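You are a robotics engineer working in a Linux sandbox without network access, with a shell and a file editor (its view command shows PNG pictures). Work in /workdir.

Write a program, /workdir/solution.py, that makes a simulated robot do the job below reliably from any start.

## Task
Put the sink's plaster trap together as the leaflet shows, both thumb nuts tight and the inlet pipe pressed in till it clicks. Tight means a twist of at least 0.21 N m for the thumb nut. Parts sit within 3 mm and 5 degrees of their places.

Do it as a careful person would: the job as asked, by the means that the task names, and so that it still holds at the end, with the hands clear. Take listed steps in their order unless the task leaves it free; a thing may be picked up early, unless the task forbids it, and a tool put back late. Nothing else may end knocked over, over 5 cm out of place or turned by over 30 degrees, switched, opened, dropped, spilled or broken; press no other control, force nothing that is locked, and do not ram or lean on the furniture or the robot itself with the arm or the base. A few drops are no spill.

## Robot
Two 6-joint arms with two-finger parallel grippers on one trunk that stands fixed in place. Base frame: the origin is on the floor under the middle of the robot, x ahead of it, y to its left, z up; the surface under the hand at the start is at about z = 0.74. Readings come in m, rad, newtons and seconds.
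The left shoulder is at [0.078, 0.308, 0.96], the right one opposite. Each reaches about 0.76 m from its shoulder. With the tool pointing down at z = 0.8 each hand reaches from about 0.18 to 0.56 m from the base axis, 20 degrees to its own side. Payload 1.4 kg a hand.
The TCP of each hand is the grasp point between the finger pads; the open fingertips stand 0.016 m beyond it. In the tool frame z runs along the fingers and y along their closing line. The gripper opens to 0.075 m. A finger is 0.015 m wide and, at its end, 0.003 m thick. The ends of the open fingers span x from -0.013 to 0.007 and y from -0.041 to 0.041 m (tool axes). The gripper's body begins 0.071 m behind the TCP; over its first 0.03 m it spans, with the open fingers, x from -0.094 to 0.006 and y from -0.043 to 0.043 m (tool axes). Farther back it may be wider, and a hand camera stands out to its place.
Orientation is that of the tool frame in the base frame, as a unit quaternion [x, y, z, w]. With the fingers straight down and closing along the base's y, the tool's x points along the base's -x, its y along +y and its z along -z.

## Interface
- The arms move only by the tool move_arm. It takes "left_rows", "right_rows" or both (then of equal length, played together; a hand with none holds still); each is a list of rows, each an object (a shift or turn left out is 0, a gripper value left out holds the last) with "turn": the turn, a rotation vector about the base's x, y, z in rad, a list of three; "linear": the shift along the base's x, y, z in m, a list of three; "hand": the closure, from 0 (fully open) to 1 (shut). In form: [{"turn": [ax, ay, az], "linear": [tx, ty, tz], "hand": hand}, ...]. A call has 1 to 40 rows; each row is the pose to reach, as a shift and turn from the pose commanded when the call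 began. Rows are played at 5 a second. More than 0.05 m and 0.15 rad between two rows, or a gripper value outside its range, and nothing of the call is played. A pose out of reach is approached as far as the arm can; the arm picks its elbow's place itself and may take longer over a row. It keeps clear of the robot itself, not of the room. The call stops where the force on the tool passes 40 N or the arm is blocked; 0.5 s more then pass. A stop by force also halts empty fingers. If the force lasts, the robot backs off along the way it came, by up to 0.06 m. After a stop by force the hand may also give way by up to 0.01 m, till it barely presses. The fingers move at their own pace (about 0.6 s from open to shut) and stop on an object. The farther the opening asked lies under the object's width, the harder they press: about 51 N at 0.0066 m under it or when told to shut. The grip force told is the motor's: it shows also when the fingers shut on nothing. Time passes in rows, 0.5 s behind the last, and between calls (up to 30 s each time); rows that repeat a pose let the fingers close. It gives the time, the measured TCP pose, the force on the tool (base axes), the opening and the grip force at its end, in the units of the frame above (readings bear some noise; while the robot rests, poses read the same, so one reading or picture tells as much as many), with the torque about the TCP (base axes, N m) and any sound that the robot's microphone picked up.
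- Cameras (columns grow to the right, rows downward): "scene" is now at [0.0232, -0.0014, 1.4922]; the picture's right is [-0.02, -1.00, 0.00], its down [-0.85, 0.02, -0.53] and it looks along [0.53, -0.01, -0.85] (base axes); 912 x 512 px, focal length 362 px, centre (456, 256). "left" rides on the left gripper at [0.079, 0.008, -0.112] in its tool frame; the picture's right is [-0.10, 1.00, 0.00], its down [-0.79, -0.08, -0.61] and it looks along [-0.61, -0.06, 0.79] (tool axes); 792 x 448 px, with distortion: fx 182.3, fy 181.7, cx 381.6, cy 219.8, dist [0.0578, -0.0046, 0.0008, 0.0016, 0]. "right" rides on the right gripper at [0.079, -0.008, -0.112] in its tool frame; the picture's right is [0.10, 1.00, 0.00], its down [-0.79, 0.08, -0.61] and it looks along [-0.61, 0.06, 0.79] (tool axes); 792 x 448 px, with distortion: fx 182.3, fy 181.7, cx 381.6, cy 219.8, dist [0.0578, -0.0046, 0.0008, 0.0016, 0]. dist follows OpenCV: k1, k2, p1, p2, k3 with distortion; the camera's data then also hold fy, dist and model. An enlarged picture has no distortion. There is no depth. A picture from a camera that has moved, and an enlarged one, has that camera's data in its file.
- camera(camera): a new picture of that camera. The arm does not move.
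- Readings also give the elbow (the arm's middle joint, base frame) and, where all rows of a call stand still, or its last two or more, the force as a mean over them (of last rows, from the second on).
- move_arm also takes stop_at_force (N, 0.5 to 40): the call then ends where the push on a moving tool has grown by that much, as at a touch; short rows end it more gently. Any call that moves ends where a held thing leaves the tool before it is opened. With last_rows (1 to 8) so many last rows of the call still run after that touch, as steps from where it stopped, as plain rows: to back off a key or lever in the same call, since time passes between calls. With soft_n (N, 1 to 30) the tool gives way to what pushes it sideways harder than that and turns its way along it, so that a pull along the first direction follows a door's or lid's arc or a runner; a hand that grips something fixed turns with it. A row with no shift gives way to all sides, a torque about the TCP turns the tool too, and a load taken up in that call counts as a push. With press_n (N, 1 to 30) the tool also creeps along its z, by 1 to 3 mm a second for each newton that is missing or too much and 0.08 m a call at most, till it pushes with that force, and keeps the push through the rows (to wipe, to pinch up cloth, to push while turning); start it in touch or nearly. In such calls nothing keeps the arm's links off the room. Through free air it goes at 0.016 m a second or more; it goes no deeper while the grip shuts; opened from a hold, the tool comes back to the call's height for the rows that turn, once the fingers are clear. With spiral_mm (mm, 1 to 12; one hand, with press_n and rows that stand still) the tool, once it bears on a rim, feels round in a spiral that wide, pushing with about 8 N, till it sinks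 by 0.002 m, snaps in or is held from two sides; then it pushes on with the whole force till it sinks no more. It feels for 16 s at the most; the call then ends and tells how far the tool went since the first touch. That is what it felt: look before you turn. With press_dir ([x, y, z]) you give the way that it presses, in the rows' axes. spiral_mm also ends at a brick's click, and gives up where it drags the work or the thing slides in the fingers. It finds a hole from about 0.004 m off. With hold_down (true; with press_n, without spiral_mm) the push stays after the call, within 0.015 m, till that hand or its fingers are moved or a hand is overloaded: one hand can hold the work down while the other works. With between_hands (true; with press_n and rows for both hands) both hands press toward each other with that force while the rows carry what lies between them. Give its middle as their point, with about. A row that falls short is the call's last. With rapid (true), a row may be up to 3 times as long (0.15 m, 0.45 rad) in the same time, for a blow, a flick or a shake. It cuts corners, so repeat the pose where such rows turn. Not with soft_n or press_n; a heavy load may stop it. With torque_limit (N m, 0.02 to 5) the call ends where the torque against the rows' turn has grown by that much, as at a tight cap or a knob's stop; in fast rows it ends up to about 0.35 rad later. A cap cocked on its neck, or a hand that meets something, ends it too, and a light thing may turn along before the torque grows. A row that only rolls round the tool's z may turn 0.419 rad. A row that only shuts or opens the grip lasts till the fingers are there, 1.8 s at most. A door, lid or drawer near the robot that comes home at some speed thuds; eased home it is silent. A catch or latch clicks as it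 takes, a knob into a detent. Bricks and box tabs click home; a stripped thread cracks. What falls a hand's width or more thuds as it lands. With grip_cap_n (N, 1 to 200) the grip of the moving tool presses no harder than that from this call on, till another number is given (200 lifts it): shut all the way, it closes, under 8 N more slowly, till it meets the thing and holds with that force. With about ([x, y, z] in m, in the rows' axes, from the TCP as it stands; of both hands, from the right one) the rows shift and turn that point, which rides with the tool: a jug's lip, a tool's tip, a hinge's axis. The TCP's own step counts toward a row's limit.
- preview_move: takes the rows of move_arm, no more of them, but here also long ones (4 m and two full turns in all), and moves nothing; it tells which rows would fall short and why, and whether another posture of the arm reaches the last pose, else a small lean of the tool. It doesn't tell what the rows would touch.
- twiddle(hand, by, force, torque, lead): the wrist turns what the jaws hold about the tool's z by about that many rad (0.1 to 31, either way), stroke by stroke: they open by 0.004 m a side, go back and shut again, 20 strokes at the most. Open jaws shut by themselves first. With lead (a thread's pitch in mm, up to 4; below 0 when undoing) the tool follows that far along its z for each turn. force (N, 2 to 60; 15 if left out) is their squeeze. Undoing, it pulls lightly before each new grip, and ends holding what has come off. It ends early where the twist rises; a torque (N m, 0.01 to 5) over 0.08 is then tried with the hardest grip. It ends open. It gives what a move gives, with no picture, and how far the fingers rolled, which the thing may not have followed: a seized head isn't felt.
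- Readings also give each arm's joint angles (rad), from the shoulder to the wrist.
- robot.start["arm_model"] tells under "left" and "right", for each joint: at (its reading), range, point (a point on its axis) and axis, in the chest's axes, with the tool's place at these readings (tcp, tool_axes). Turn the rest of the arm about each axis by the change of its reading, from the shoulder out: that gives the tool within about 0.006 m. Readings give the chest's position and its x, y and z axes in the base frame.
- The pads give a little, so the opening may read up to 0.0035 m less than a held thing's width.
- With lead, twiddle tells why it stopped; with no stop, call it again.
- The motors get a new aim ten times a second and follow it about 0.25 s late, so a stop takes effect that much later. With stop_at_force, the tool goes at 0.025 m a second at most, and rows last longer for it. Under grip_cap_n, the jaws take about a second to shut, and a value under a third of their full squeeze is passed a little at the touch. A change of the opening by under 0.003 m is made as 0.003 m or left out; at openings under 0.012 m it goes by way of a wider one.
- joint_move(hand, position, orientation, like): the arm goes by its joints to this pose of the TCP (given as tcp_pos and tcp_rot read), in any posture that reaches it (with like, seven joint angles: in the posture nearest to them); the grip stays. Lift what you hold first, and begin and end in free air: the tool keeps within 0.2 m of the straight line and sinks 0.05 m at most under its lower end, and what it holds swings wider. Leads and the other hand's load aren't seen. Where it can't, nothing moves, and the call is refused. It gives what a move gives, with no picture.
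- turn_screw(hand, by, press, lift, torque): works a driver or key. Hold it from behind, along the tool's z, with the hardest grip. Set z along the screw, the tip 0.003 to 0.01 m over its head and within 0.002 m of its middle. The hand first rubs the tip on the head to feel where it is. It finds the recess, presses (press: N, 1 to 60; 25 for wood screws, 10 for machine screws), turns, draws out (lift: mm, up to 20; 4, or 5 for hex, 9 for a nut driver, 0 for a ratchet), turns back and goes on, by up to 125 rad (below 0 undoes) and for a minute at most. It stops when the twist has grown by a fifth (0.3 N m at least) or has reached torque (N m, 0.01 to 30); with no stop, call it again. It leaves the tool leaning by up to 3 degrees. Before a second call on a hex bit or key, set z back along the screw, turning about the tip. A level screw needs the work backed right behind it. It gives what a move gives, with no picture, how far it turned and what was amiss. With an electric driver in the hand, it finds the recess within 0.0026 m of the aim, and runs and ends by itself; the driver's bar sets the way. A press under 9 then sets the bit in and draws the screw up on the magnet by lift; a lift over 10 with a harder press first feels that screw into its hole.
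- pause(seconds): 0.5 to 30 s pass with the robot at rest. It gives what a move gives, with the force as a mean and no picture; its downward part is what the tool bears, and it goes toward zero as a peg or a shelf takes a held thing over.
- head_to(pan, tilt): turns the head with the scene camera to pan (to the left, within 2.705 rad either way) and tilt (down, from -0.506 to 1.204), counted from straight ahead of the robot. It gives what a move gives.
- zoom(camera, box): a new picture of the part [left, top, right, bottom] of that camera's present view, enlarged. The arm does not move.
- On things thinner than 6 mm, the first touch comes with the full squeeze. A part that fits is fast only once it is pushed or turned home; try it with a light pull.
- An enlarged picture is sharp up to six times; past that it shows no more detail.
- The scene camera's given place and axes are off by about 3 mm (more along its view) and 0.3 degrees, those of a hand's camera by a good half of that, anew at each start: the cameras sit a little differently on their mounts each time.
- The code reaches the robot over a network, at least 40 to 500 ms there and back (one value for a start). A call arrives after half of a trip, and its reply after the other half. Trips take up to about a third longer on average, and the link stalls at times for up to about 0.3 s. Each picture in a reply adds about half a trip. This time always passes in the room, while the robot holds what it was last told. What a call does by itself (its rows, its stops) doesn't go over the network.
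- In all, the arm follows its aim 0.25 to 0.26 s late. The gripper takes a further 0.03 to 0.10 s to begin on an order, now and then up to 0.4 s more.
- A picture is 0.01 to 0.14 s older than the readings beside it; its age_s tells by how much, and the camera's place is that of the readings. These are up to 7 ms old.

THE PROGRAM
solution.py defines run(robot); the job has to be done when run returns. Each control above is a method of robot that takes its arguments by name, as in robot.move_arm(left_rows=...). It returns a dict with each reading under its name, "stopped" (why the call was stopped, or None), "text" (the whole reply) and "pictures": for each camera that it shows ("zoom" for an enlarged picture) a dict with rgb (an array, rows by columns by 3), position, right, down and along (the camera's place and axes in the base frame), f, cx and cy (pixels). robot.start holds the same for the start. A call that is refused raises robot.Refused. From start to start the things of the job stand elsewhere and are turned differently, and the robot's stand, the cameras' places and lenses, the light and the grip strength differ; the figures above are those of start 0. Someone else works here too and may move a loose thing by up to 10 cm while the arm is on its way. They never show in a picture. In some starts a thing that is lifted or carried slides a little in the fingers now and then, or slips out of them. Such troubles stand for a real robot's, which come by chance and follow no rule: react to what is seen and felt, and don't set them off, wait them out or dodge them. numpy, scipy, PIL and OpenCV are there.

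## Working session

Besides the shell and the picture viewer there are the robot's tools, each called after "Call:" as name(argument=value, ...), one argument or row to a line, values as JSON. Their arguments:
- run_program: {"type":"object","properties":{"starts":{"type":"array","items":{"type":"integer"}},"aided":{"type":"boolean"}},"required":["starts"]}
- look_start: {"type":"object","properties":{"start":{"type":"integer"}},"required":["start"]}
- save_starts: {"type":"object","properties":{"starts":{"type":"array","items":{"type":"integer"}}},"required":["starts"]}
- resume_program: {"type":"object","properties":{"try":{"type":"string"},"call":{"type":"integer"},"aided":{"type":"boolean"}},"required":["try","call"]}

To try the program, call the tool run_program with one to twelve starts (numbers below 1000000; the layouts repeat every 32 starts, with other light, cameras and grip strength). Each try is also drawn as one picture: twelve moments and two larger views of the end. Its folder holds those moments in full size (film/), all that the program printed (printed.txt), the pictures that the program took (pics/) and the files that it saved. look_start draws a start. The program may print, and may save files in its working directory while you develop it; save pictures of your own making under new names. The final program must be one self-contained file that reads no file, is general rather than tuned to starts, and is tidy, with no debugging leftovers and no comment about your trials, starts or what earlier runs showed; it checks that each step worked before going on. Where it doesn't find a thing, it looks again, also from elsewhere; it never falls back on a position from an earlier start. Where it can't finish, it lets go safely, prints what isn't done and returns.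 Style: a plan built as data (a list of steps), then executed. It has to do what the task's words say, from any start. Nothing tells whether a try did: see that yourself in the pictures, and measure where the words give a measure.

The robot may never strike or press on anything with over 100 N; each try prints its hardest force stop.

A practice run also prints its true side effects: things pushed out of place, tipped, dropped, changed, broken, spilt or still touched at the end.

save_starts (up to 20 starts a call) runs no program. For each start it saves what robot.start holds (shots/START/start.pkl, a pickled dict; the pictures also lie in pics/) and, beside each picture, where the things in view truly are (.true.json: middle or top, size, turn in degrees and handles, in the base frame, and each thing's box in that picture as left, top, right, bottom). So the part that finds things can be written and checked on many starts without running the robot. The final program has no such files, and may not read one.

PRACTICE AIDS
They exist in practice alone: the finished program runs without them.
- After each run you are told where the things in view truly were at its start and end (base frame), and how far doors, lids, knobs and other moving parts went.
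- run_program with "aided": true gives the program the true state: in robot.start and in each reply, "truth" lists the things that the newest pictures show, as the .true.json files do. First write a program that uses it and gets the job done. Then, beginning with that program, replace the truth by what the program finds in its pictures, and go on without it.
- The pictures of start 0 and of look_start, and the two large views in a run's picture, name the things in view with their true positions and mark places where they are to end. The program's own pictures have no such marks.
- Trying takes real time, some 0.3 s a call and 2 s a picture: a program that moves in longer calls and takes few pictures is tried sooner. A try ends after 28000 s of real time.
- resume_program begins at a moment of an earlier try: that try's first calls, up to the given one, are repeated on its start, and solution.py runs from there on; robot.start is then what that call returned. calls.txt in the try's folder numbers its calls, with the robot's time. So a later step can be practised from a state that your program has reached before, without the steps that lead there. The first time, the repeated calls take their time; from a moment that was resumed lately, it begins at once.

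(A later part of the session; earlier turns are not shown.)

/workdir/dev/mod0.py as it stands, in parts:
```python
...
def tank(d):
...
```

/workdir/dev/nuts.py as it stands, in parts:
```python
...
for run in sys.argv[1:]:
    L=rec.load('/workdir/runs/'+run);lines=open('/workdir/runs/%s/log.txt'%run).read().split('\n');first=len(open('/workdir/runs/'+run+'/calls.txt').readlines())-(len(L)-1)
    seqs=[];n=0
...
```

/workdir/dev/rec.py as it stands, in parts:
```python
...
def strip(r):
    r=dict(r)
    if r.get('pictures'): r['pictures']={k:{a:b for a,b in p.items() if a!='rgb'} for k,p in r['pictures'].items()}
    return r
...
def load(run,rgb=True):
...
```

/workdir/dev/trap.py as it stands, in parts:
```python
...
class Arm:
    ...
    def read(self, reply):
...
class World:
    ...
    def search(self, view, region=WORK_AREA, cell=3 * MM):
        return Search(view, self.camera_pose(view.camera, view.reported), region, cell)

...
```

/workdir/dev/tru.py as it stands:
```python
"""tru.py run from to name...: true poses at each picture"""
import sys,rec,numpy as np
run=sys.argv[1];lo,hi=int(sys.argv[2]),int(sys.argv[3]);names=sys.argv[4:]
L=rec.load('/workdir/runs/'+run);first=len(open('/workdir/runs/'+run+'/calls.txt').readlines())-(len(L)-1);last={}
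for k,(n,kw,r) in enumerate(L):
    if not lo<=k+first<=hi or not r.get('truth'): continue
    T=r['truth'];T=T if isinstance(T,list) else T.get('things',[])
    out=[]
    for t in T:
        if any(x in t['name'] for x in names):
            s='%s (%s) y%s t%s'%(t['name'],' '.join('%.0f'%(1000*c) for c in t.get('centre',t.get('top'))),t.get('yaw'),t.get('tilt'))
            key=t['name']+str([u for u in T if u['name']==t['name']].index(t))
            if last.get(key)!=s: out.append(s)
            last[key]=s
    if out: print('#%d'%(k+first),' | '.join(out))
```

```bash
cd /workdir/dev; python3 lg.py 046_start330 318 362 -v | cut -c1-230 | head -90; python3 tru.py 046_start330 318 365 tank nut lid | cut -c1-250
```

```text
== 046_start330
 slide #318 r at [426.2 -1.9 853.5] err [0.5 0.6 1.4] F [-3.1 -1.8 0.6] w 44.0
 grip #319 r at [426.4 -1.7 853.6] err [0.6 0.8 1.5] F [0.3 -0.1 2. ] w 25.2
 bear #320 r at [427.5 -0.4 847.9] err [1.8 2.1 -4.1] F [0.2 0.1 23.7] w 25.1
 bear #321 r at [427.3 -0.9 847.8] err [1.7 1.5 -4.3] F [1.7 1.1 23.9] w 25.1
 > -11:0.26
 bear #322 r at [427.2 -1.5 847.5] err [1.8 0.7 -4.5] F [-2.2 -0.3 22.8] w 25.1
 > -4:0.33
 bear #323 r at [427.1 -1.5 847.2] err [1.9 0.4 -4.9] F [1.3 1.6 23.3] w 25.2
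 > 2:0.39
 bear #324 r at [425.5 0.6 852.1] err [-1.6 2.2 4.9] F [4.9 2.9 1.2] w 25.1
 grip #325 r at [427.4 1.5 848.9] err [0.3 3.2 1.7] F [1.8 1.7 0.9] w 44.1
 STROKE
 bear #326 r at [424.6 -3.1 848.9] err [-1.9 -0.3 -3.2] F [1.7 0.5 0.4] w 44.1
 . #327 right lid: sup 0.59 shown 0.72 d [-0.7 1. 0.7] r 0.4
 . #327 right second nut: sup 0.72 shown 1.00 d [-0.1 -0.1 0.4] r 0.1
 slide #328 r at [424.9 -2.2 849.4] err [-1.5 -0.6 -2.9] F [2.7 1.7 -0.7] w 44.1
 grip #329 r at [425.3 -2.1 849.9] err [-1. -0.5 -2.6] F [-0.9 -1. -0.6] w 25.2
 bear #330 r at [426.3 -0.4 843.9] err [0. 1.2 -8.5] F [1.4 0.4 18.4] w 25.1
 bear #331 r at [427.8 -2.4 843.1] err [1.8 -0.9 -9.4] F [0.7 1.3 19.8] w 25.2
 > -32:0.34
 bear #332 r at [427.7 -2.5 842. ] err [1.9 -1.1 -10.5] F [-1.9 -1. 20.4] w 25.3
 > -26:0.47
 bear #333 r at [428.5 -1.8 846.3] err [0.9 0.7 4.3] F [-1.3 -1.5 0.4] w 25.2
 grip #334 r at [430.8 -1.4 846.6] err [3.1 1.1 4.5] F [0.5 0.7 2.4] w 44.1
go #336 r at [210.4 -463.5 1040.9] err [1.3 0.1 0.9] F [2.3 -1.5 1.5] w 44.2
anchor #336 r at [210.4 -463.5 1040.9] err [1.3 0.1 0.9] behind [-0.4 -0.4 0.5 0.1 0. 0.4] lead [-0. 0.1 -0.1 0.1 0.1 0. ]
WITHDRAW
CHECKPOINT 336
STOCK
 . #337 scene lid: sup 0.18 shown 0.94 d [0.8 2.7 -0.5] r 0.6
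 . #338 scene lid: sup 0.18 shown 0.94 d [1.3 2.9 -0.4] r 0.8
 . #338 scene lid: sup 0.54 shown 0.94 d [11.9 2.8 -0.3] r 0.7
 . #337 scene first nut: sup 0.73 shown 1.00 d [0. -0.1 -0.2] r 0.0
 . #337 scene pipe: sup 0.55 shown 1.00 d [0. 0.1 -0. ] r 0.2
known tank(374.9 3.7 740.4 y-90.4 t0.3) lid(374.9 2.6 824.7 y-90.3 t0.3) blue weir(375.1 31.6 744.5 y-90.4 t0.3) yellow weir(374.8 -9.4 744.3 y-90.4 t0.3) green weir(374.6 -50.4 744.1 y-90.4 t0.3) basket(375.3 65.6 744.7 y74.6 t0.
Done: tighten the second nut.
AT #338 07:16:28 cpu 50
HOP right first nut take(304.7 -188.8 759.5 y-30.0 t0.0) q[18. 23. 132. 23. 89. 48.] spare 26 -> seat (311.1 3.6 828.5 y59.6 t0.3) q[53. 38. 83. 57. 89. -7.] spare 76
 TAKE
 go #339 r at [302.9 -187.7 804.9] err [-1.8 1. 0.4] F [-0.5 -0.3 1.1] w 50.3
 anchor #339 r at [302.9 -187.7 804.9] err [-1.8 1. 0.4] behind [0.1 0.7 0.6 -0.7 0. 0.3] lead [-0.1 0.1 -0.1 -0. 0.1 -0. ]
 . #340 right first nut: sup 0.68 shown 1.00 d [-3.9 -1.9 -1.5] r 0.7
 slide #341 r at [301.5 -188. 777.7] err [-2.2 1.2 -1.4] F [1.2 -0.6 2.7] w 50.3
 . #342 right first nut: sup 0.73 shown 1.00 d [-1.1 -1.1 -0.7] r 0.3
 slide #343 r at [300.2 -188.6 757.7] err [-3.7 0.7 -1.4] F [-1.2 -0.1 2.6] w 50.3
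 shake #344 r at [303.9 -189.4 758.3] err [-0.5 -0.4 -1. ] F [-1.3 -0.1 -0.5] w 50.3
 grip #345 r at [304.2 -189.5 758.3] err [-0.3 -0.6 -1. ] F [0.2 -0.4 0.9] w 26.7
 LIFT
 . #347 right first nut: sup 0.74 shown 0.72 d [0.1 0.7 0.1] r 0.4
 ENTER
 go #349 r at [312.1 1.8 890.7] err [-1.2 0.2 -0.3] F [2.2 2.9 1.3] w 26.7 in tank (0.8 -65.4 131.9 y-120.0 t0.2)
 anchor #349 r at [312.1 1.8 890.7] err [-1.2 0.2 -0.3] in tank (0.8 -65.4 131.9 y-120.0 t0.2) behind [0.1 1. 0.1 -0.2 0. -0.4] lead [-0.1 0.1 -0.2 0. 0.1 -0. ]
 . #350 right first nut: sup 0.65 shown 0.73 d [-0.2 -0.2 -1.2] r 0.6
 . #350 right lid: sup 0.23 shown 0.77 d [2.7 -0.6 -0.7] r 0.3
 . #350 right lid: sup 0.52 shown 0.75 d [16.1 -0.2 -0.5] r 0.6
 slide #351 r at [328.2 -1. 867.8] err [-1.4 -3.3 -2.7] F [-1.3 -1.6 0.5] w 26.7 in tank (3.6 -65.4 108.2 y-120.0 t0.6)
 . #352 right first nut: sup 0.62 shown 0.70 d [0.5 0.2 -0.1] r 0.4
 . #352 right lid: sup 0.52 shown 0.74 d [2.5 -2.3 -0.2] r 0.6
 . #352 right tank: none
 . #353 scene first nut: none
 . #353 scene lid: none
 . #353 scene tank: none
 shake #354 r at [331.5 2.1 850.9] err [-0. 1. 1.1] F [0.7 0.2 1.1] w 26.7 sound thud in tank (-0.7 -63.7 91.0 y-119.9 t0.4)
 bear #355 r at [325.2 -3.7 843. ] err [-2.2 -5.7 -10.8] F [-1.3 -0.1 0.2] w 26.7 in tank (7.4 -65.6 83.1 y60.0 t1.7)
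 SCREW
 RELEASE
 grip #356 r at [325.3 -4. 843. ] err [-2.1 -6.1 -10.7] F [-0.1 1.4 -1.1] w 36.7 sound thud
 STROKE
 bear #357 r at [330.4 -0.1 846.1] err [-0.1 -1.3 -2. ] F [0.6 -0.3 -0.4] w 36.7
 . #358 right lid: sup 0.01 shown 0.68 d [0. -0.9 -2.5] r 0.4
 . #358 right lid: sup 0.08 shown 0.78 d [-17. 0.5 -0. ] r 0.6
 . #358 right lid: sup 0.09 shown 0.76 d [-16.9 -11.1 -0.3] r 0.6
 . #358 right lid: sup 0.09 shown 0.74 d [-12.7 -3.5 11.3] r 4.8
 . #358 right first nut: sup 0.17 shown 0.79 d [-2.9 -3.3 -2.1] r 0.8
 TROUBLE stroke the lid is not where it was
Trying again: the lid is not where it was.
WITHDRAW
 grip #359 r at [330.5 0.3 845.7] err [0. -0.9 -2.4] F [2.1 2.6 -0.9] w 48.7
 go #362 r at [207.7 -464.6 1040.1] err [-1.3 -0.8 0.5] F [1.8 -1.2 1.2] w 48.7
 anchor #362 r at [207.7 -464.6 1040.1] err [-1.3 -0.8 0.5] behind [-0.1 -0.4 0.4 0.4 0. 0.8] lead [-0. 0.2 -0.2 0. 0.1 0.1]
CHECKPOINT 362
STOCK
#318 trap tank (360 -14 792) y-90.0 t0 | trap lid (360 -1 838) y-90.0 t0 | thumb nut (303 -191 748) y66.0 t0 | thumb nut (424 0 837) y174.0 t0
#319 thumb nut (424 0 837) y173.0 t0
#320 trap lid (361 -1 838) y-90.0 t0 | thumb nut (424 -1 837) y172.0 t0
#321 trap lid (360 -1 838) y-90.0 t0 | thumb nut (424 -1 837) y167.0 t0
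#322 trap lid (360 -1 837) y-90.0 t0 | thumb nut (424 -1 837) y160.0 t0
#323 trap lid (360 -1 838) y-90.0 t0 | thumb nut (424 -1 837) y153.0 t0
#324 thumb nut (424 0 837) y152.0 t0
#325 trap lid (360 -1 837) y-90.0 t0
#326 trap lid (360 -1 838) y-90.0 t0
#329 trap tank (360 -13 792) y-91.0 t0 | trap lid (360 0 837) y-90.0 t0 | thumb nut (424 0 837) y151.0 t0
#330 trap tank (361 -12 792) y-91.0 t0 | trap lid (361 1 837) y-91.0 t0 | thumb nut (425 0 837) y150.0 t0
#331 trap lid (361 1 838) y-91.0 t0 | thumb nut (425 0 837) y145.0 t0
#332 trap lid (361 1 837) y-91.0 t0 | thumb nut (425 0 837) y139.0 t0
#333 trap tank (363 -12 792) y-91.0 t0 | trap lid (363 1 837) y-91.0 t0 | thumb nut (427 0 837) y138.0 t0
#334 trap tank (362 -11 792) y-91.0 t0 | trap lid (363 2 838) y-91.0 t0 | thumb nut (426 1 837) y138.0 t0
#335 trap tank (363 -11 792) y-91.0 t0 | trap lid (364 2 837) y-90.0 t0 | thumb nut (428 1 837) y138.0 t0
#336 trap tank (371 -12 792) y-91.0 t0 | trap lid (371 2 837) y-90.0 t0 | thumb nut (436 1 837) y139.0 t0
#337 trap tank (372 -12 792) y-91.0 t0 | trap lid (372 2 838) y-90.0 t0
#338 trap lid (372 2 837) y-90.0 t0
#339 trap tank (376 -12 792) y-90.0 t0 | trap lid (376 2 838) y-90.0 t0 | thumb nut (440 1 837) y139.0 t0
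#341 trap tank (377 -12 792) y-90.0 t0 | trap lid (377 2 838) y-90.0 t0 | thumb nut (441 1 837) y139.0 t0
#342 thumb nut (442 1 837) y139.0 t0
#343 trap tank (379 -12 792) y-90.0 t0 | trap lid (378 2 838) y-90.0 t0 | thumb nut (443 1 837) y139.0 t0
#344 trap tank (381 -12 792) y-90.0 t0 | trap lid (380 2 838) y-90.0 t0 | thumb nut (445 1 837) y139.0 t0
#345 trap tank (382 -12 792) y-90.0 t0 | trap lid (381 2 838) y-90.0 t0 | thumb nut (304 -190 748) y66.0 t0 | thumb nut (446 1 837) y139.0 t0
#346 trap tank (383 -12 792) y-90.0 t0 | trap lid (382 2 837) y-90.0 t0 | thumb nut (304 -190 793) y66.0 t0 | thumb nut (447 1 837) y139.0 t0
#347 trap lid (383 2 838) y-90.0 t0
#348 trap tank (388 -12 792) y-90.0 t0 | trap lid (388 2 838) y-90.0 t0 | thumb nut (310 -1 929) y-116.0 t1 | thumb nut (452 1 837) y139.0 t0
#349 trap tank (389 -12 792) y-90.0 t0 | trap lid (389 2 838) y-90.0 t0 | thumb nut (308 3 881) y-114.0 t0 | thumb nut (453 1 837) y139.0 t0
#350 trap lid (389 2 837) y-90.0 t0 | thumb nut (308 2 880) y-114.0 t1
#351 trap tank (390 -12 792) y-90.0 t0 | trap lid (390 2 837) y-90.0 t0 | thumb nut (324 1 858) y-113.0 t1 | thumb nut (454 1 837) y139.0 t0
#352 trap lid (390 2 838) y-90.0 t0
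#353 trap tank (391 -12 792) y-90.0 t0 | thumb nut (455 1 837) y139.0 t0
#354 trap tank (466 -156 806) y47.0 t72 | trap lid (488 -196 819) y47.0 t72 | thumb nut (328 4 841) y-114.0 t1 | thumb nut (473 -182 881) y14.0 t72
#355 thumb nut (325 -4 833) y67.0 t2
#356 thumb nut (325 -1 748) y67.0 t0
```

```bash
cd /workdir/dev; python3 lg.py 046_start327 340 440 -v | grep -v "^ *\. " | cut -c1-200 | head -110; python3 tru.py 046_start327 340 445 tank nut | cut -c1-200
```

```text
== 046_start327
 bear #340 l at [331.1 124.6 851.5] err [-1.2 -0.9 -2.7] F [1.7 -1.8 8.8] w 26.6
 > 57:0.05
 bear #341 l at [331.5 124.1 851.5] err [-1.7 -1. -2.6] F [3.1 -3.1 8.5] w 26.6
 > 86:0.02
 bear #342 l at [332.3 124.8 852. ] err [0.8 0.7 0.5] F [0.4 -0.4 5.2] w 26.6
 grip #343 l at [332.6 125.3 852.4] err [1.1 1.2 0.9] F [0.3 0.8 1.5] w 43.7
 STROKE
 bear #344 l at [330.7 123.5 851.7] err [-0.1 1.6 -1.9] F [-1.9 0.9 -0.4] w 43.7
 slide #346 l at [331.9 123.3 852.4] err [1.3 0.9 -1. ] F [0.9 -2.3 1. ] w 43.7
 grip #347 l at [331.6 123.5 852.4] err [1. 1.1 -1. ] F [1.2 -0.8 0.7] w 26.8
 bear #348 l at [330.2 124.7 851. ] err [-0.3 2.3 -2.3] F [-1. -1.7 6.4] w 26.8
 bear #349 l at [328.8 124.3 850.8] err [-0.7 0.8 -2.5] F [-1.9 0.3 9. ] w 26.8
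 > -51:0.05
 bear #350 l at [328.8 124.8 851.1] err [-0.8 0.4 -2.3] F [-1.7 0.9 9.1] w 26.8
 > -24:0.07
 bear #351 l at [329.5 125.6 851.2] err [-0.6 0.3 -2.1] F [-3. 0.8 9.1] w 26.8
 > 3:0.04
 bear #352 l at [330.3 125.7 851.6] err [-0.6 -0.2 -1.8] F [2.5 -2.5 9.5] w 26.8
 > 30:0.02
 bear #353 l at [330.9 125.5 851.5] err [-1.1 -0.5 -1.9] F [2.5 -2.7 10.3] w 26.8
 > 57:0.03
 bear #354 l at [331.7 124.9 851.2] err [-1.3 -0.7 -2.1] F [1.9 -2.2 7.9] w 26.8
 > 86:0.06
 bear #355 l at [332.6 125.6 852. ] err [0.9 0.7 0.8] F [-1. 2.5 -0.5] w 26.8
 grip #356 l at [332.5 125.5 851.9] err [0.9 0.6 0.7] F [-0.2 0.8 1.7] w 43.7
 STROKE
 bear #357 l at [330.9 124.2 852.2] err [0.4 1.8 -0.7] F [3. -1.9 -0.1] w 43.7
 slide #359 l at [331. 125.5 851.7] err [0.6 2.6 -1.2] F [1.5 -2. 0.1] w 43.7
 grip #360 l at [331.4 125.4 851.8] err [1. 2.5 -1.1] F [2.1 -1.9 -0.9] w 26.6
 bear #361 l at [330.7 126.4 850.3] err [0.3 3.6 -2.6] F [2.9 -3.4 9.8] w 26.6
 bear #362 l at [328.9 125.3 850.3] err [-0.6 1.5 -2.6] F [-1.9 0.9 8.8] w 26.6
 > -52:0.17
 bear #363 l at [327.4 127.6 850.4] err [-2.1 2.9 -2.4] F [-0.9 2.1 9.9] w 26.6
 > -25:0.26
 bear #364 l at [327.9 129. 851.4] err [0.5 1.4 1. ] F [1.3 -0.1 6.3] w 26.6
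 grip #365 l at [327.8 129.2 851.4] err [0.4 1.6 1. ] F [-0.2 -0.6 1.3] w 43.7
 STROKE
 bear #366 l at [329.6 127.5 851.2] err [-0. 2.8 -1.5] F [2. -0.8 -0.3] w 43.7
 slide #368 l at [325.6 130.5 852.2] err [0.4 2. -1.1] F [2.6 -2.1 0.4] w 43.7
 grip #369 l at [325.3 130.5 852.1] err [0.2 2. -1.2] F [2.6 -2.3 1.4] w 26.8
 bear #370 l at [324.6 131.3 849.4] err [-0.6 2.8 -3.9] F [2.1 -2. 22.2] w 26.8
 bear #371 l at [323.2 130.3 849. ] err [-2.1 1.5 -4.4] F [0.5 -1.6 24.2] w 26.8
 > -18:0.19
 bear #372 l at [319.7 131.9 848.4] err [-5.7 2.9 -4.9] F [-0.5 1.5 23.1] w 26.8
 > -12:0.29
 bear #373 l at [312.7 135. 846.8] err [-12.8 5.7 -6.5] F [-1. -1.7 21.8] w 26.6
 > -5:0.28
 bear #374 l at [299.3 141.3 841.8] err [-26.3 11.8 -11.5] F [-2.3 -0.6 14.7] w 26.6
 > 1:0.26
 bear #375 l at [297.4 146.5 839. ] err [-28.4 16.8 -14.4] F [-1.4 -1.3 14.5] w 26.5
 > 7:0.47
 bear #376 l at [296. 148.1 840.7] err [-1.4 1.6 1.7] F [1.1 -1.5 4.4] w 26.5
 grip #377 l at [296.4 148.4 841.2] err [-1. 1.9 2.2] F [0.5 -0.5 0. ] w 44.5
 STROKE
 bear #378 l at [326.3 130.6 851.2] err [1.1 2.4 -2.1] F [3.7 -2.2 -0.2] w 44.5
 slide #380 l at [320.8 138.4 851.7] err [0.8 2. -1.3] F [2.9 -2.3 -1.1] w 44.5
 grip #381 l at [320.8 138. 851.7] err [0.8 1.7 -1.3] F [2.6 -2.4 1.2] w 25.6
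 bear #382 l at [319.9 139.2 848.9] err [-0.1 2.9 -4.1] F [1.3 -2.1 21.2] w 25.6
 bear #383 l at [318.2 137.9 848.5] err [-1.8 1.3 -4.5] F [-0.9 0.7 23.3] w 25.0
 > -25:0.32
 bear #384 l at [320.2 138.4 848.3] err [0.1 1.6 -4.7] F [0.1 1.6 20.7] w 25.0
 > -18:0.30
 bear #385 l at [322.5 138.7 848.2] err [2.4 1.6 -4.8] F [0.6 2. 20.9] w 25.0
 > -11:0.24
 bear #386 l at [325.2 138.1 848.2] err [4.9 0.8 -4.8] F [2.1 2.2 19.9] w 25.0
 > -4:0.17
 bear #387 l at [327.2 137. 848. ] err [6.7 -0.5 -5. ] F [2.8 1.1 18.8] w 25.0
 > 3:0.11
 bear #388 l at [327.8 137.1 847.5] err [7.2 -0.7 -5.4] F [2.5 1.2 16. ] w 25.0
 > 10:0.10
 bear #389 l at [330.6 139.5 849.9] err [2.8 2.4 2.3] F [-1.1 -0.4 -0.5] w 25.0
 grip #390 l at [330.6 138.9 849.9] err [2.8 1.8 2.4] F [-0.9 0.3 1.5] w 43.9
 STROKE
 bear #391 l at [322.8 134. 852.8] err [2. -0.8 -0. ] F [3. -2. 0.1] w 43.9
 TROUBLE stroke the lid is not where it was
Trying again: the lid is not where it was.
WITHDRAW
 grip #393 l at [317.6 135.6 851.6] err [1.1 0.2 -0.9] F [2.4 -1.9 -0.1] w 56.0
 go #395 l at [195.9 466.6 1037.5] err [-1.4 0.7 -0.1] F [0.8 -0.3 -2.1] w 56.0
 anchor #395 l at [195.9 466.6 1037.5] err [-1.4 0.7 -0.1] behind [-0.3 -0.4 -0.7 0.5 -0.1 -0.6] lead [-0. 0. -0. -0. -0.1 -0.1]
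CHECKPOINT 395
STOCK
known second nut(691.0 -195.0 740.0 y0.0 t0.0) pipe(346.7 -185.9 755.9 y-0.2 t83.0) rack(547.4 201.2 740.0 y89.9 t0.1) leaflet(756.6 -6.4 739.8 y-89.2 t29.0) clutter 403
HUNT
 go #405 l at [293.5 190.9 962.9] err [-0.6 0.2 -1.3] F [0.5 -0.2 0.8] w 40.0
 anchor #405 l at [293.5 190.9 962.9] err [-0.6 0.2 -1.3] behind [0.6 0.6 0.3 -0.4 0.2 -0.1] lead [0. 0. -0.1 0. 0.1 -0. ]
 go #415 l at [195.9 465.7 1036.4] err [-0.4 1.4 -0.1] F [0.4 -0.2 -2. ] w 40.0
 anchor #415 l at [195.9 465.7 1036.4] err [-0.4 1.4 -0.1] behind [-0.2 -0.7 -0.5 0.5 0.1 0.4] lead [0.1 -0. -0.1 0. 0. 0. ]
INSPECT
off first nut -0.4 False
AT #416 07:20:08 cpu 73
HOP left first nut take(332.3 135.5 847.1 y-34.5 t0.0) q[32. 24. 105. 50. 90. -3.] spare 117 -> seat (334.0 134.4 828.0 y-34.5 t0.0) q[32. 24. 104. 50. 90. -3.] spare 117
 TAKE
 go #417 l at [334. 135.3 893.6] err [1.7 -0.3 1.5] F [-2.1 2.8 -0.6] w 50.0
 anchor #417 l at [334. 135.3 893.6] err [1.7 -0.3 1.5] behind [0.6 0.6 -0.2 -0.5 0.4 0. ] lead [0.1 -0. 0. 0. 0. 0.1]
 slide #419 l at [331.5 135. 868.1] err [-0.4 -0.4 -0.1] F [2.8 -0.9 2.1] w 50.0
 slide #421 l at [330.8 134.6 848.5] err [-1. -0.8 0.2] F [-1.3 0.5 2.2] w 50.0
 grip #422 l at [330.9 135.5 847.9] err [-0.8 0.1 -0.4] F [-1. -1. 1.8] w 25.7
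 SCREW
 RELEASE
 grip #423 l at [330.7 135.3 847.6] err [-1. -0.1 -0.8] F [0.6 -0.1 1.5] w 36.7
 STROKE
 bear #424 l at [332.4 133.6 851.7] err [0.4 1.1 -0.7] F [1.5 -0.9 -1.1] w 36.7
 slide #426 l at [331.7 132.4 851.4] err [-0.6 0.7 -1.1] F [2.9 0. 0.3] w 36.7
 grip #427 l at [332. 132.2 851.4] err [-0.3 0.5 -1.1] F [2. -0.5 -0.3] w 25.6
 bear #428 l at [331.6 133.1 850.2] err [-0.7 1.3 -2.3] F [3. 0. 7.2] w 25.6
 bear #429 l at [334.5 128.4 849.9] err [3.3 -4.1 -2.5] F [-1.3 -0.7 8.6] w 25.6
 > -52:0.15
 bear #430 l at [335.1 125.4 850.4] err [3.8 -8.2 -2.1] F [-0.6 -1.8 8.8] w 25.6
#340 trap tank (396 104 792) y-96.0 t0 | thumb nut (334 124 838) y38.0 t0 | thumb nut (694 -196 748) y144.0 t0
#341 thumb nut (334 124 837) y8.0 t0
#349 thumb nut (334 124 837) y-21.0 t0
#350 thumb nut (334 124 837) y-51.0 t0
#351 thumb nut (334 124 837) y-81.0 t0
#352 thumb nut (334 124 837) y-112.0 t0
#353 thumb nut (334 124 837) y-142.0 t0
#354 thumb nut (334 124 837) y-171.0 t0
#360 thumb nut (333 125 837) y-172.0 t0
#361 trap tank (395 104 792) y-96.0 t0
#362 trap tank (394 104 792) y-97.0 t0 | thumb nut (332 125 837) y160.0 t0
#363 trap tank (386 92 792) y-110.0 t0 | thumb nut (331 127 837) y131.0 t0
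#365 trap tank (386 93 792) y-110.0 t0
#369 thumb nut (330 128 837) y131.0 t0
#370 trap tank (385 94 792) y-110.0 t0
#371 trap tank (385 94 793) y-110.0 t1 | thumb nut (329 129 837) y126.0 t1
#372 trap tank (383 94 794) y-110.0 t3 | thumb nut (326 130 836) y120.0 t3
#373 trap tank (378 96 798) y-111.0 t7 | thumb nut (318 133 835) y116.0 t7
#374 trap tank (368 99 805) y-112.0 t17 | thumb nut (304 139 829) y113.0 t17
#375 trap tank (365 100 807) y-116.0 t21 | thumb nut (302 145 826) y108.0 t21
#376 thumb nut (302 145 826) y109.0 t21
#377 trap tank (376 93 792) y-117.0 t0 | thumb nut (325 135 837) y109.0 t0
#381 trap tank (376 94 792) y-118.0 t0 | thumb nut (325 136 837) y108.0 t0
#382 trap tank (375 95 792) y-118.0 t0 | thumb nut (325 137 837) y109.0 t0
#383 trap tank (375 94 793) y-118.0 t1 | thumb nut (324 137 837) y108.0 t1
#384 trap tank (372 88 793) y-126.0 t2 | thumb nut (327 137 836) y100.0 t2
#385 trap tank (368 82 794) y-133.0 t2 | thumb nut (329 137 836) y93.0 t2
#386 trap tank (363 77 794) y-141.0 t3 | thumb nut (332 136 836) y85.0 t3
#387 trap tank (358 72 795) y-148.0 t3 | thumb nut (334 136 836) y77.0 t3
#388 trap tank (352 69 795) y-154.0 t4 | thumb nut (335 135 836) y70.0 t4
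#389 trap tank (352 70 795) y-154.0 t3 | thumb nut (335 135 836) y70.0 t3
#390 trap tank (352 69 792) y-154.0 t0 | thumb nut (336 133 837) y70.0 t0
#391 trap tank (352 70 792) y-154.0 t0
#422 trap tank (352 69 792) y-154.0 t0 | thumb nut (336 132 837) y70.0 t0
#423 trap tank (351 69 792) y-154.0 t0 | thumb nut (335 132 837) y70.0 t0
#427 thumb nut (335 133 837) y71.0 t0
#429 trap tank (324 63 793) y178.0 t1 | thumb nut (339 127 837) y42.0 t1
#430 trap tank (295 74 793) y148.0 t2 | thumb nut (340 123 837) y13.0 t2
#431 trap tank (275 99 793) y117.0 t3 | thumb nut (338 119 837) y-18.0 t3
#432 trap tank (265 142 766) y90.0 t6 | thumb nut (326 132 815) y-45.0 t6
#433 trap tank (244 170 763) y70.0 t9 | thumb nut (304 142 807) y-68.0 t9
#434 trap tank (243 167 750) y71.0 t10 | thumb nut (303 140 794) y-67.0 t10
#435 trap tank (278 178 52) y110.0 t0 | thumb nut (342 187 97) y-28.0 t0
```

```bash
cd /workdir/dev; cat nuts.py; cat > tilt.py <<'EOF'
"""tilt.py RUN..: per nut: true tank tilt, turn and shift during the strokes, and creep afterwards"""
import sys,glob,re,rec,numpy as np
for d in sorted(sum([glob.glob('/workdir/runs/%s*'%r) for r in sys.argv[1:]],[])):
    try: L=rec.load(d);log=open(d+'/log.txt').read().split('\n')
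    except Exception as e: continue
    first=len(open(d+'/calls.txt').readlines())-(len(L)-1);tank={}
    for k,(n,kw,r) in enumerate(L):
        T=r.get('truth') or [];T=T if isinstance(T,list) else T.get('things',[])
        for t in T:
            if t['name']=='trap tank': tank[k+first]=(np.array(t['centre'])*1000,t['yaw'],t['tilt'])
    if not tank: continue
    spans=[];n=0;cur=None
    for l in log:
        m=re.search(r'#(\d+)',l)
        if m: n=int(m.group(1))
        s=l.strip()
        if s.startswith('HOP'): hop=s.split()[1][0]
        if s=='SCREW': cur=[n,None,[],hop];spans.append(cur)
        if cur and s.startswith('>'): cur[2].append(float(s.split(':')[1]))
        if cur and (s.startswith('go #') or s.startswith('TROUBLE')): cur[1]=n;cur=None
    out=[]
    for a,b,tw,hop in spans:
        b=b or n;v=[tank[k] for k in range(a,b+1) if k in tank];after=[tank[k] for k in range(b,b+13) if k in tank]
        if not v: continue
        out.append('%s#%d tilt %d turn %d shift %d creep %d tw %s'%(hop,a,max(x[2] for x in v),(v[-1][1]-v[0][1]+180)%360-180,np.linalg.norm(v[-1][0]-v[0][0]),np.linalg.norm(after[-1][0]-after[0][0]) if after else -1,' '.join('%.2f'%x for x in tw[-2:])))
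    if out: print(d.split('/')[-1].replace('_start','_'),' | '.join(out))
EOF
python3 tilt.py 033 034 035 036 039 040 043 044 046
```

```text
"""nuts.py run...: true turn of each nut on the tank against the twist read, for the last strokes"""
import sys,re,rec,numpy as np,pickle
for run in sys.argv[1:]:
    L=rec.load('/workdir/runs/'+run);lines=open('/workdir/runs/%s/log.txt'%run).read().split('\n');first=len(open('/workdir/runs/'+run+'/calls.txt').readlines())-(len(L)-1)
    seqs=[];n=0
    for l in lines:
        m=re.search(r'#(\d+)',l)
        if m: n=int(m.group(1))
        if 'SCREW' in l: seqs.append([])
        if l.strip().startswith('> '): seqs[-1].append((n,float(l.split(':')[1])))
    for seq in seqs:
        out=[];prev=None;total=0
        for n,tw in seq:
            name,k,r=L[n-first];T=r.get('truth') or [];T=T if isinstance(T,list) else T['things'];side='left' if 'left_rows' in k else 'right'
            tank=[t for t in T if t['name'] in('trap tank','trap lid')];nuts=sorted([t for t in T if t['name']=='thumb nut'],key=lambda t:np.linalg.norm(np.subtract(t['centre'],r[side+'_tcp_pos'])))
            if not tank or not nuts: continue
            a=nuts[0]['yaw']-tank[0]['yaw'];d=0 if prev is None else (prev-a+90)%360-90;total+=d;prev=a
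            out.append('%d:%.2f(%.2f,z%.1f,T%d)'%(total,tw,r[side+'_torque'][2],nuts[0]['centre'][2]*1000-748,tank[0]['yaw']))
        print(run,' '.join(out[-7:]))
033_0 r#179 tilt 0 turn -14 shift 30 creep 0 tw 0.60 0.43 | r#346 tilt 0 turn -5 shift 7 creep 0 tw 0.57 0.76
033_4 r#186 tilt 0 turn -6 shift 21 creep 0 tw 0.47 0.49 | r#363 tilt 0 turn -7 shift 16 creep 0 tw 0.60 0.56
033_7 l#201 tilt 0 turn -33 shift 35 creep 96 tw 0.69 0.66 | r#396 tilt 0 turn -1 shift 2 creep 103 tw 0.50 0.67
034_34 r#222 tilt 0 turn -4 shift 15 creep 0 tw 0.47 0.53 | r#407 tilt 0 turn -2 shift 2 creep 109 tw 0.47 0.52
034_35 r#196 tilt 0 turn -6 shift 16 creep 146 tw 0.36 0.43 | r#382 tilt 0 turn 2 shift 8 creep 0 tw 0.46 0.47
034_36 r#204 tilt 0 turn -4 shift 7 creep 0 tw 0.38 0.39 | r#387 tilt 0 turn 4 shift 13 creep 0 tw 0.42 0.42
034_37 r#208 tilt 0 turn -1 shift 2 creep 0 tw 0.47 0.48 | r#381 tilt 0 turn -6 shift 11 creep 0 tw 0.45 0.55
034_38 r#239 tilt 0 turn -7 shift 7 creep 0 tw 0.50 0.60 | r#413 tilt 0 turn -3 shift 16 creep 0 tw 0.40 0.51
034_40 l#232 tilt 0 turn 0 shift 2 creep 0 tw 0.38 0.45 | l#419 tilt 22 turn -1 shift 2 creep 0 tw 0.40 0.44
034_42 r#193 tilt 0 turn -1 shift 4 creep 1 tw 0.38 0.41 | r#360 tilt 1 turn -14 shift 20 creep 0 tw 0.44 0.52
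034_44 r#195 tilt 0 turn 5 shift 11 creep 0 tw 0.47 0.50 | r#368 tilt 0 turn 1 shift 6 creep 0 tw 0.49 0.54
034_47 r#191 tilt 0 turn 1 shift 8 creep 0 tw 0.38 0.42 | r#355 tilt 0 turn -1 shift 5 creep 0 tw 0.47 0.46
035_33 r#180 tilt 0 turn -5 shift 11 creep 0 tw 0.43 0.52 | r#356 tilt 0 turn 0 shift 4 creep 0 tw 0.52 0.59
035_35 r#177 tilt 0 turn -3 shift 14 creep 152 tw 0.38 0.37 | r#356 tilt 0 turn 1 shift 5 creep 0 tw 0.45 0.48
035_39 l#222 tilt 1 turn -6 shift 18 creep 13 tw 0.40 0.41 | l#424 tilt 1 turn -3 shift 13 creep 1 tw 0.15 0.19 | l#486 tilt 0 turn -1 shift 7 creep 0 tw 0.38 0.41
035_41 r#185 tilt 0 turn -7 shift 13 creep 0 tw 0.46 0.52 | r#375 tilt 0 turn -1 shift 2 creep 0 tw 0.48 0.52
035_43 r#268 tilt 2 turn -15 shift 25 creep 60 tw 0.37 0.40 | r#456 tilt 0 turn -1 shift 2 creep 0 tw 0.50 0.55
035_45 r#180 tilt 0 turn 2 shift 11 creep 0 tw 0.39 0.44 | r#347 tilt 0 turn -4 shift 6 creep 0 tw 0.47 0.54
035_46 r#173 tilt 0 turn -3 shift 7 creep 0 tw 0.50 0.52 | r#345 tilt 0 turn -2 shift 7 creep 0 tw 0.43 0.48
035_64 r#188 tilt 0 turn -1 shift 1 creep 0 tw 0.36 0.38 | r#354 tilt 0 turn 6 shift 11 creep 0 tw 0.45 0.54
035_66 r#191 tilt 0 turn 1 shift 13 creep 11 tw 0.38 0.40 | r#365 tilt 0 turn -1 shift 2 creep 0 tw 0.47 0.52
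035_68 r#184 tilt 1 turn -9 shift 23 creep 2 tw 0.38 0.40 | r#364 tilt 0 turn -2 shift 3 creep 0 tw 0.39 0.52
035_70 r#182 tilt 0 turn -11 shift 1 creep 3 tw 0.42 0.40 | r#350 tilt 1 turn -6 shift 16 creep 0 tw 0.43 0.46
046_320 r#199 tilt 1 turn -7 shift 23 creep 18 tw 0.35 0.43 | r#372 tilt 0 turn 4 shift 8 creep 0 tw 0.38 0.48
046_321 r#191 tilt 0 turn -11 shift 6 creep 0 tw 0.51 0.57 | r#360 tilt 0 turn -2 shift 13 creep 0 tw 0.30 0.58
046_323 r#211 tilt 0 turn 1 shift 9 creep 173 tw 0.39 0.41 | r#391 tilt 1 turn 2 shift 14 creep 201 tw 0.38 0.47
046_324 r#183 tilt 0 turn -8 shift 15 creep 7 tw 0.37 0.37 | r#359 tilt 0 turn 0 shift 3 creep 0 tw 0.45 0.47
046_325 r#182 tilt 0 turn -5 shift 12 creep 0 tw 0.49 0.50 | r#351 tilt 0 turn -13 shift 7 creep 0 tw 0.55 0.55
046_327 l#230 tilt 21 turn -63 shift 61 creep 0 tw 0.11 0.10 | l#422 tilt 10 turn -96 shift 751 creep 0 tw 0.01 0.64
046_328 l#218 tilt 0 turn -4 shift 7 creep 0 tw 0.39 0.51 | l#405 tilt 1 turn 3 shift 8 creep 0 tw 0.48 0.59
046_329 r#186 tilt 0 turn -20 shift 20 creep 0 tw 0.48 0.61 | r#367 tilt 0 turn -11 shift 8 creep 0 tw 0.55 0.64
046_330 r#181 tilt 0 turn 1 shift 16 creep 17 tw 0.34 0.47 | r#355 tilt 72 turn 0 shift 0 creep 0 tw 
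046_331 r#258 tilt 0 turn -8 shift 2 creep 1 tw 0.38 0.41 | r#429 tilt 0 turn 1 shift 15 creep 0 tw 0.43 0.52
046_332 r#196 tilt 0 turn -2 shift 4 creep 0 tw 0.42 0.46 | r#365 tilt 0 turn 0 shift 2 creep 0 tw 0.44 0.56
046_333 r#187 tilt 0 turn -5 shift 16 creep 4 tw 0.40 0.39 | r#362 tilt 0 turn -3 shift 4 creep 0 tw 0.52 0.56
```

View /workdir/runs/046_start330/film.png

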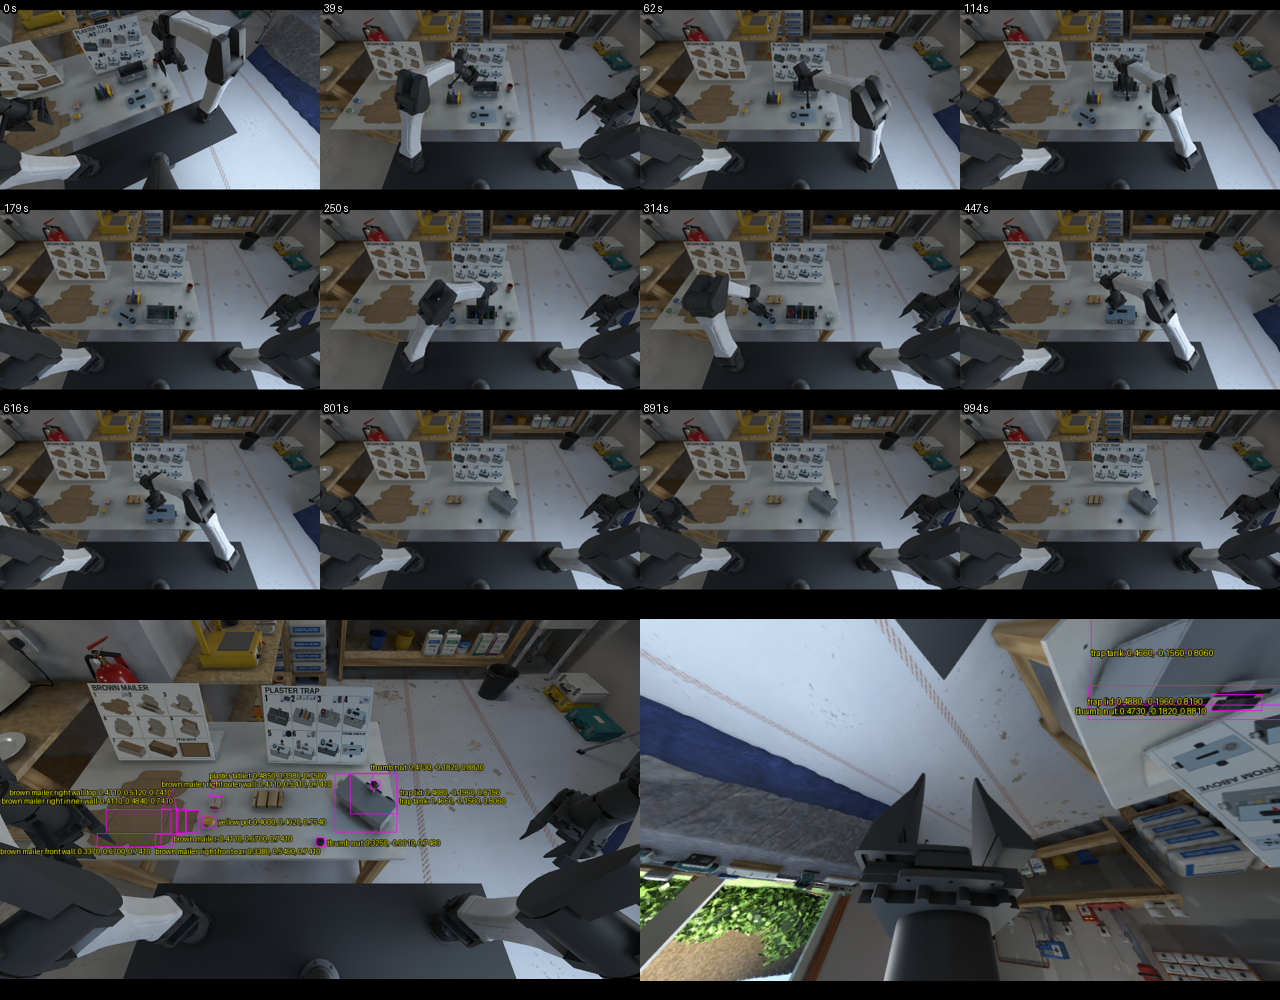

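```bash
cd /workdir/dev; cat > creep.py <<'EOF'
"""creep.py RUN..: first nut: total true turn on the tank, last twists, creep speed afterwards"""
import sys,glob,re,rec,numpy as np
for d in sorted(sum([glob.glob('/workdir/runs/%s*'%r) for r in sys.argv[1:]],[])):
    try: L=rec.load(d);log=open(d+'/log.txt').read().split('\n')
    except Exception as e: continue
    first=len(open(d+'/calls.txt').readlines())-(len(L)-1);S={}
    for k,(n,kw,r) in enumerate(L):
        T=r.get('truth') or [];T=T if isinstance(T,list) else T.get('things',[])
        if 't' in r and T: S[k+first]=(r,T,kw)
    spans=[];n=0;cur=None;touch=[]
    for l in log:
        m=re.search(r'#(\d+)',l)
        if m: n=int(m.group(1))
        s=l.strip()
        if s=='SCREW': cur=[n,None,[]];spans.append(cur)
        if cur and s.startswith('>'): cur[2].append((n,float(s.split(':')[1])))
        if cur and (s.startswith('go #') or s.startswith('TROUBLE')): cur[1]=n;cur=None
        if s=='ENTER' or 'tank take' in s: touch.append(n)
    if not spans or not S: continue
    a,b,tw=spans[0];end=min([t for t in touch if t>b]+[10000])+1
    get=lambda k,name:[t for t in S[k][1] if t['name']==name] if k in S else []
    v=[(S[k][0]['t'],np.array(get(k,'trap tank')[0]['centre'])*1000) for k in range(b,min(end,b+20)) if get(k,'trap tank')]
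    out=[];prev=None;total=0
    for n,x in tw:
        if n not in S: continue
        r,T,kw=S[n];side='left' if 'left_rows' in kw else 'right'
        tank=get(n,'trap tank') or get(n,'trap lid');nuts=sorted(get(n,'thumb nut'),key=lambda t:np.linalg.norm(np.subtract(t['centre'],r[side+'_tcp_pos'])))
        if not tank or not nuts: continue
        ang=nuts[0]['yaw']-tank[0]['yaw'];total+=0 if prev is None else (prev-ang+90)%360-90;prev=ang;out.append((total,x))
    if len(v)<2: continue
    print(d.split('/')[-1].replace('_start','_'),'creep %.0f mm in %.0f s'%(np.linalg.norm(v[-1][1]-v[0][1]),v[-1][0]-v[0][0]),'turn',total,' '.join('%d:%.2f'%(t-total,x) for t,x in out[-10:]))
EOF
python3 creep.py 033 034 035 046
```

```text
033_0 creep 0 mm in 11 s turn 1978.0 -318:0.09 -272:0.06 -227:0.03 -183:0.11 -137:0.07 -93:0.10 -48:0.14 -21:0.46 -10:0.60 0:0.43
033_4 creep 0 mm in 34 s turn 2057.0 -302:0.09 -259:0.10 -214:0.07 -169:0.10 -123:0.03 -78:0.07 -35:0.32 -21:0.35 -9:0.47 0:0.49
034_34 creep 0 mm in 37 s turn 1952.0 -214:0.04 -185:0.09 -155:0.08 -125:0.08 -95:0.08 -64:0.07 -34:0.05 -9:0.37 -4:0.47 0:0.53
034_36 creep 0 mm in 14 s turn 1976.0 -152:0.11 -122:0.09 -91:0.08 -61:0.05 -33:0.23 -27:0.18 -20:0.25 -13:0.33 -6:0.38 0:0.39
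034_37 creep 0 mm in 19 s turn 1955.0 -217:0.03 -187:0.08 -157:0.05 -127:0.07 -97:0.06 -67:0.03 -37:0.08 -10:0.31 -5:0.47 0:0.48
034_38 creep 0 mm in 28 s turn 1947.0 -211:0.06 -183:0.08 -153:0.09 -123:0.08 -93:0.12 -63:0.07 -33:0.12 -8:0.34 -4:0.50 0:0.60
034_40 creep 0 mm in 46 s turn 1945.0 -196:0.08 -166:0.10 -136:0.07 -106:0.06 -76:0.06 -46:0.04 -17:0.20 -11:0.28 -4:0.38 0:0.45
034_42 creep 1 mm in 14 s turn 1973.0 -130:0.11 -99:0.12 -69:0.08 -40:0.20 -33:0.23 -26:0.22 -20:0.32 -13:0.37 -5:0.38 0:0.41
034_44 creep 0 mm in 12 s turn 1955.0 -174:0.08 -144:0.08 -113:0.07 -83:0.03 -53:0.05 -24:0.19 -18:0.26 -12:0.35 -5:0.47 0:0.50
034_47 creep 0 mm in 13 s turn 1948.0 -197:0.05 -167:0.08 -137:0.06 -107:0.08 -77:0.04 -46:0.03 -18:0.19 -12:0.25 -5:0.38 0:0.42
035_33 creep 0 mm in 19 s turn 2052.0 -217:0.09 -187:0.08 -157:0.08 -127:0.04 -98:0.11 -68:0.10 -38:0.13 -10:0.31 -5:0.43 0:0.52
035_39 creep 19 mm in 30 s turn 1985.0 -79:0.03 -51:0.20 -47:0.28 -39:0.26 -32:0.31 -25:0.31 -17:0.22 -11:0.33 -5:0.40 0:0.41
035_41 creep 0 mm in 34 s turn 1950.0 -209:0.06 -179:0.13 -149:0.08 -119:0.07 -89:0.09 -60:0.05 -30:0.10 -8:0.44 -4:0.46 0:0.52
035_45 creep 0 mm in 12 s turn 1958.0 -152:0.08 -122:0.09 -92:0.09 -62:0.09 -32:0.19 -24:0.21 -18:0.27 -12:0.32 -5:0.39 0:0.44
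035_46 creep 0 mm in 12 s turn 1951.0 -214:0.02 -185:0.11 -155:0.07 -125:0.08 -95:0.07 -65:0.07 -35:0.09 -9:0.39 -5:0.50 0:0.52
035_64 creep 0 mm in 15 s turn 1991.0 -196:0.07 -165:0.08 -136:0.10 -105:0.07 -75:0.09 -46:0.12 -18:0.36 -13:0.40 -7:0.36 0:0.38
035_66 creep 8 mm in 18 s turn 1976.0 -129:0.07 -99:0.08 -69:0.09 -40:0.20 -34:0.20 -27:0.22 -20:0.30 -12:0.30 -6:0.38 0:0.40
035_68 creep 2 mm in 12 s turn 2100.0 -130:0.07 -100:0.10 -70:0.07 -41:0.22 -35:0.20 -28:0.28 -20:0.35 -13:0.36 -7:0.38 0:0.40
035_70 creep 3 mm in 24 s turn 1965.0 -169:0.11 -139:0.08 -109:0.11 -78:0.07 -49:0.14 -25:0.25 -20:0.29 -13:0.35 -6:0.42 0:0.40
046_320 creep 11 mm in 11 s turn 2039.0 -127:0.02 -98:0.08 -68:0.13 -39:0.25 -33:0.23 -26:0.30 -20:0.34 -13:0.40 -7:0.35 0:0.43
046_321 creep 0 mm in 11 s turn 1955.0 -205:0.13 -177:0.11 -147:0.08 -117:0.10 -87:0.10 -57:0.09 -27:0.17 -8:0.36 -4:0.51 0:0.57
046_324 creep 4 mm in 12 s turn 1968.0 -213:0.05 -184:0.09 -154:0.11 -124:0.10 -94:0.10 -63:0.05 -34:0.14 -13:0.26 -7:0.37 0:0.37
046_325 creep 0 mm in 14 s turn 1952.0 -212:0.05 -181:0.04 -151:0.05 -121:0.07 -91:0.07 -60:0.01 -31:0.10 -7:0.48 -3:0.49 0:0.50
046_327 creep 0 mm in 19 s turn 1973.0 -6:0.29 -3:0.28 -1:0.26 0:0.47 -2:0.32 -2:0.30 -2:0.24 -2:0.17 -1:0.11 0:0.10
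046_328 creep 0 mm in 43 s turn 1950.0 -196:0.10 -166:0.09 -135:0.08 -106:0.06 -75:0.04 -45:0.06 -17:0.26 -11:0.30 -5:0.39 0:0.51
046_329 creep 0 mm in 44 s turn 1954.0 -198:0.03 -167:0.03 -138:0.05 -108:0.05 -78:0.07 -47:0.04 -19:0.18 -9:0.42 -5:0.48 0:0.61
046_330 creep 12 mm in 15 s turn 1983.0 -152:0.07 -122:0.07 -92:0.06 -62:0.12 -34:0.24 -27:0.26 -20:0.33 -13:0.39 -6:0.34 0:0.47
046_331 creep 1 mm in 16 s turn 1974.0 -167:0.08 -137:0.08 -107:0.07 -77:0.15 -47:0.14 -26:0.28 -20:0.27 -13:0.32 -6:0.38 0:0.41
046_332 creep 0 mm in 13 s turn 1948.0 -216:0.04 -188:0.10 -158:0.08 -128:0.09 -98:0.08 -68:0.06 -38:0.09 -10:0.29 -5:0.42 0:0.46
046_333 creep 4 mm in 13 s turn 1977.0 -151:0.08 -120:0.06 -90:0.06 -60:0.03 -33:0.19 -27:0.24 -20:0.33 -12:0.32 -5:0.40 0:0.39
```

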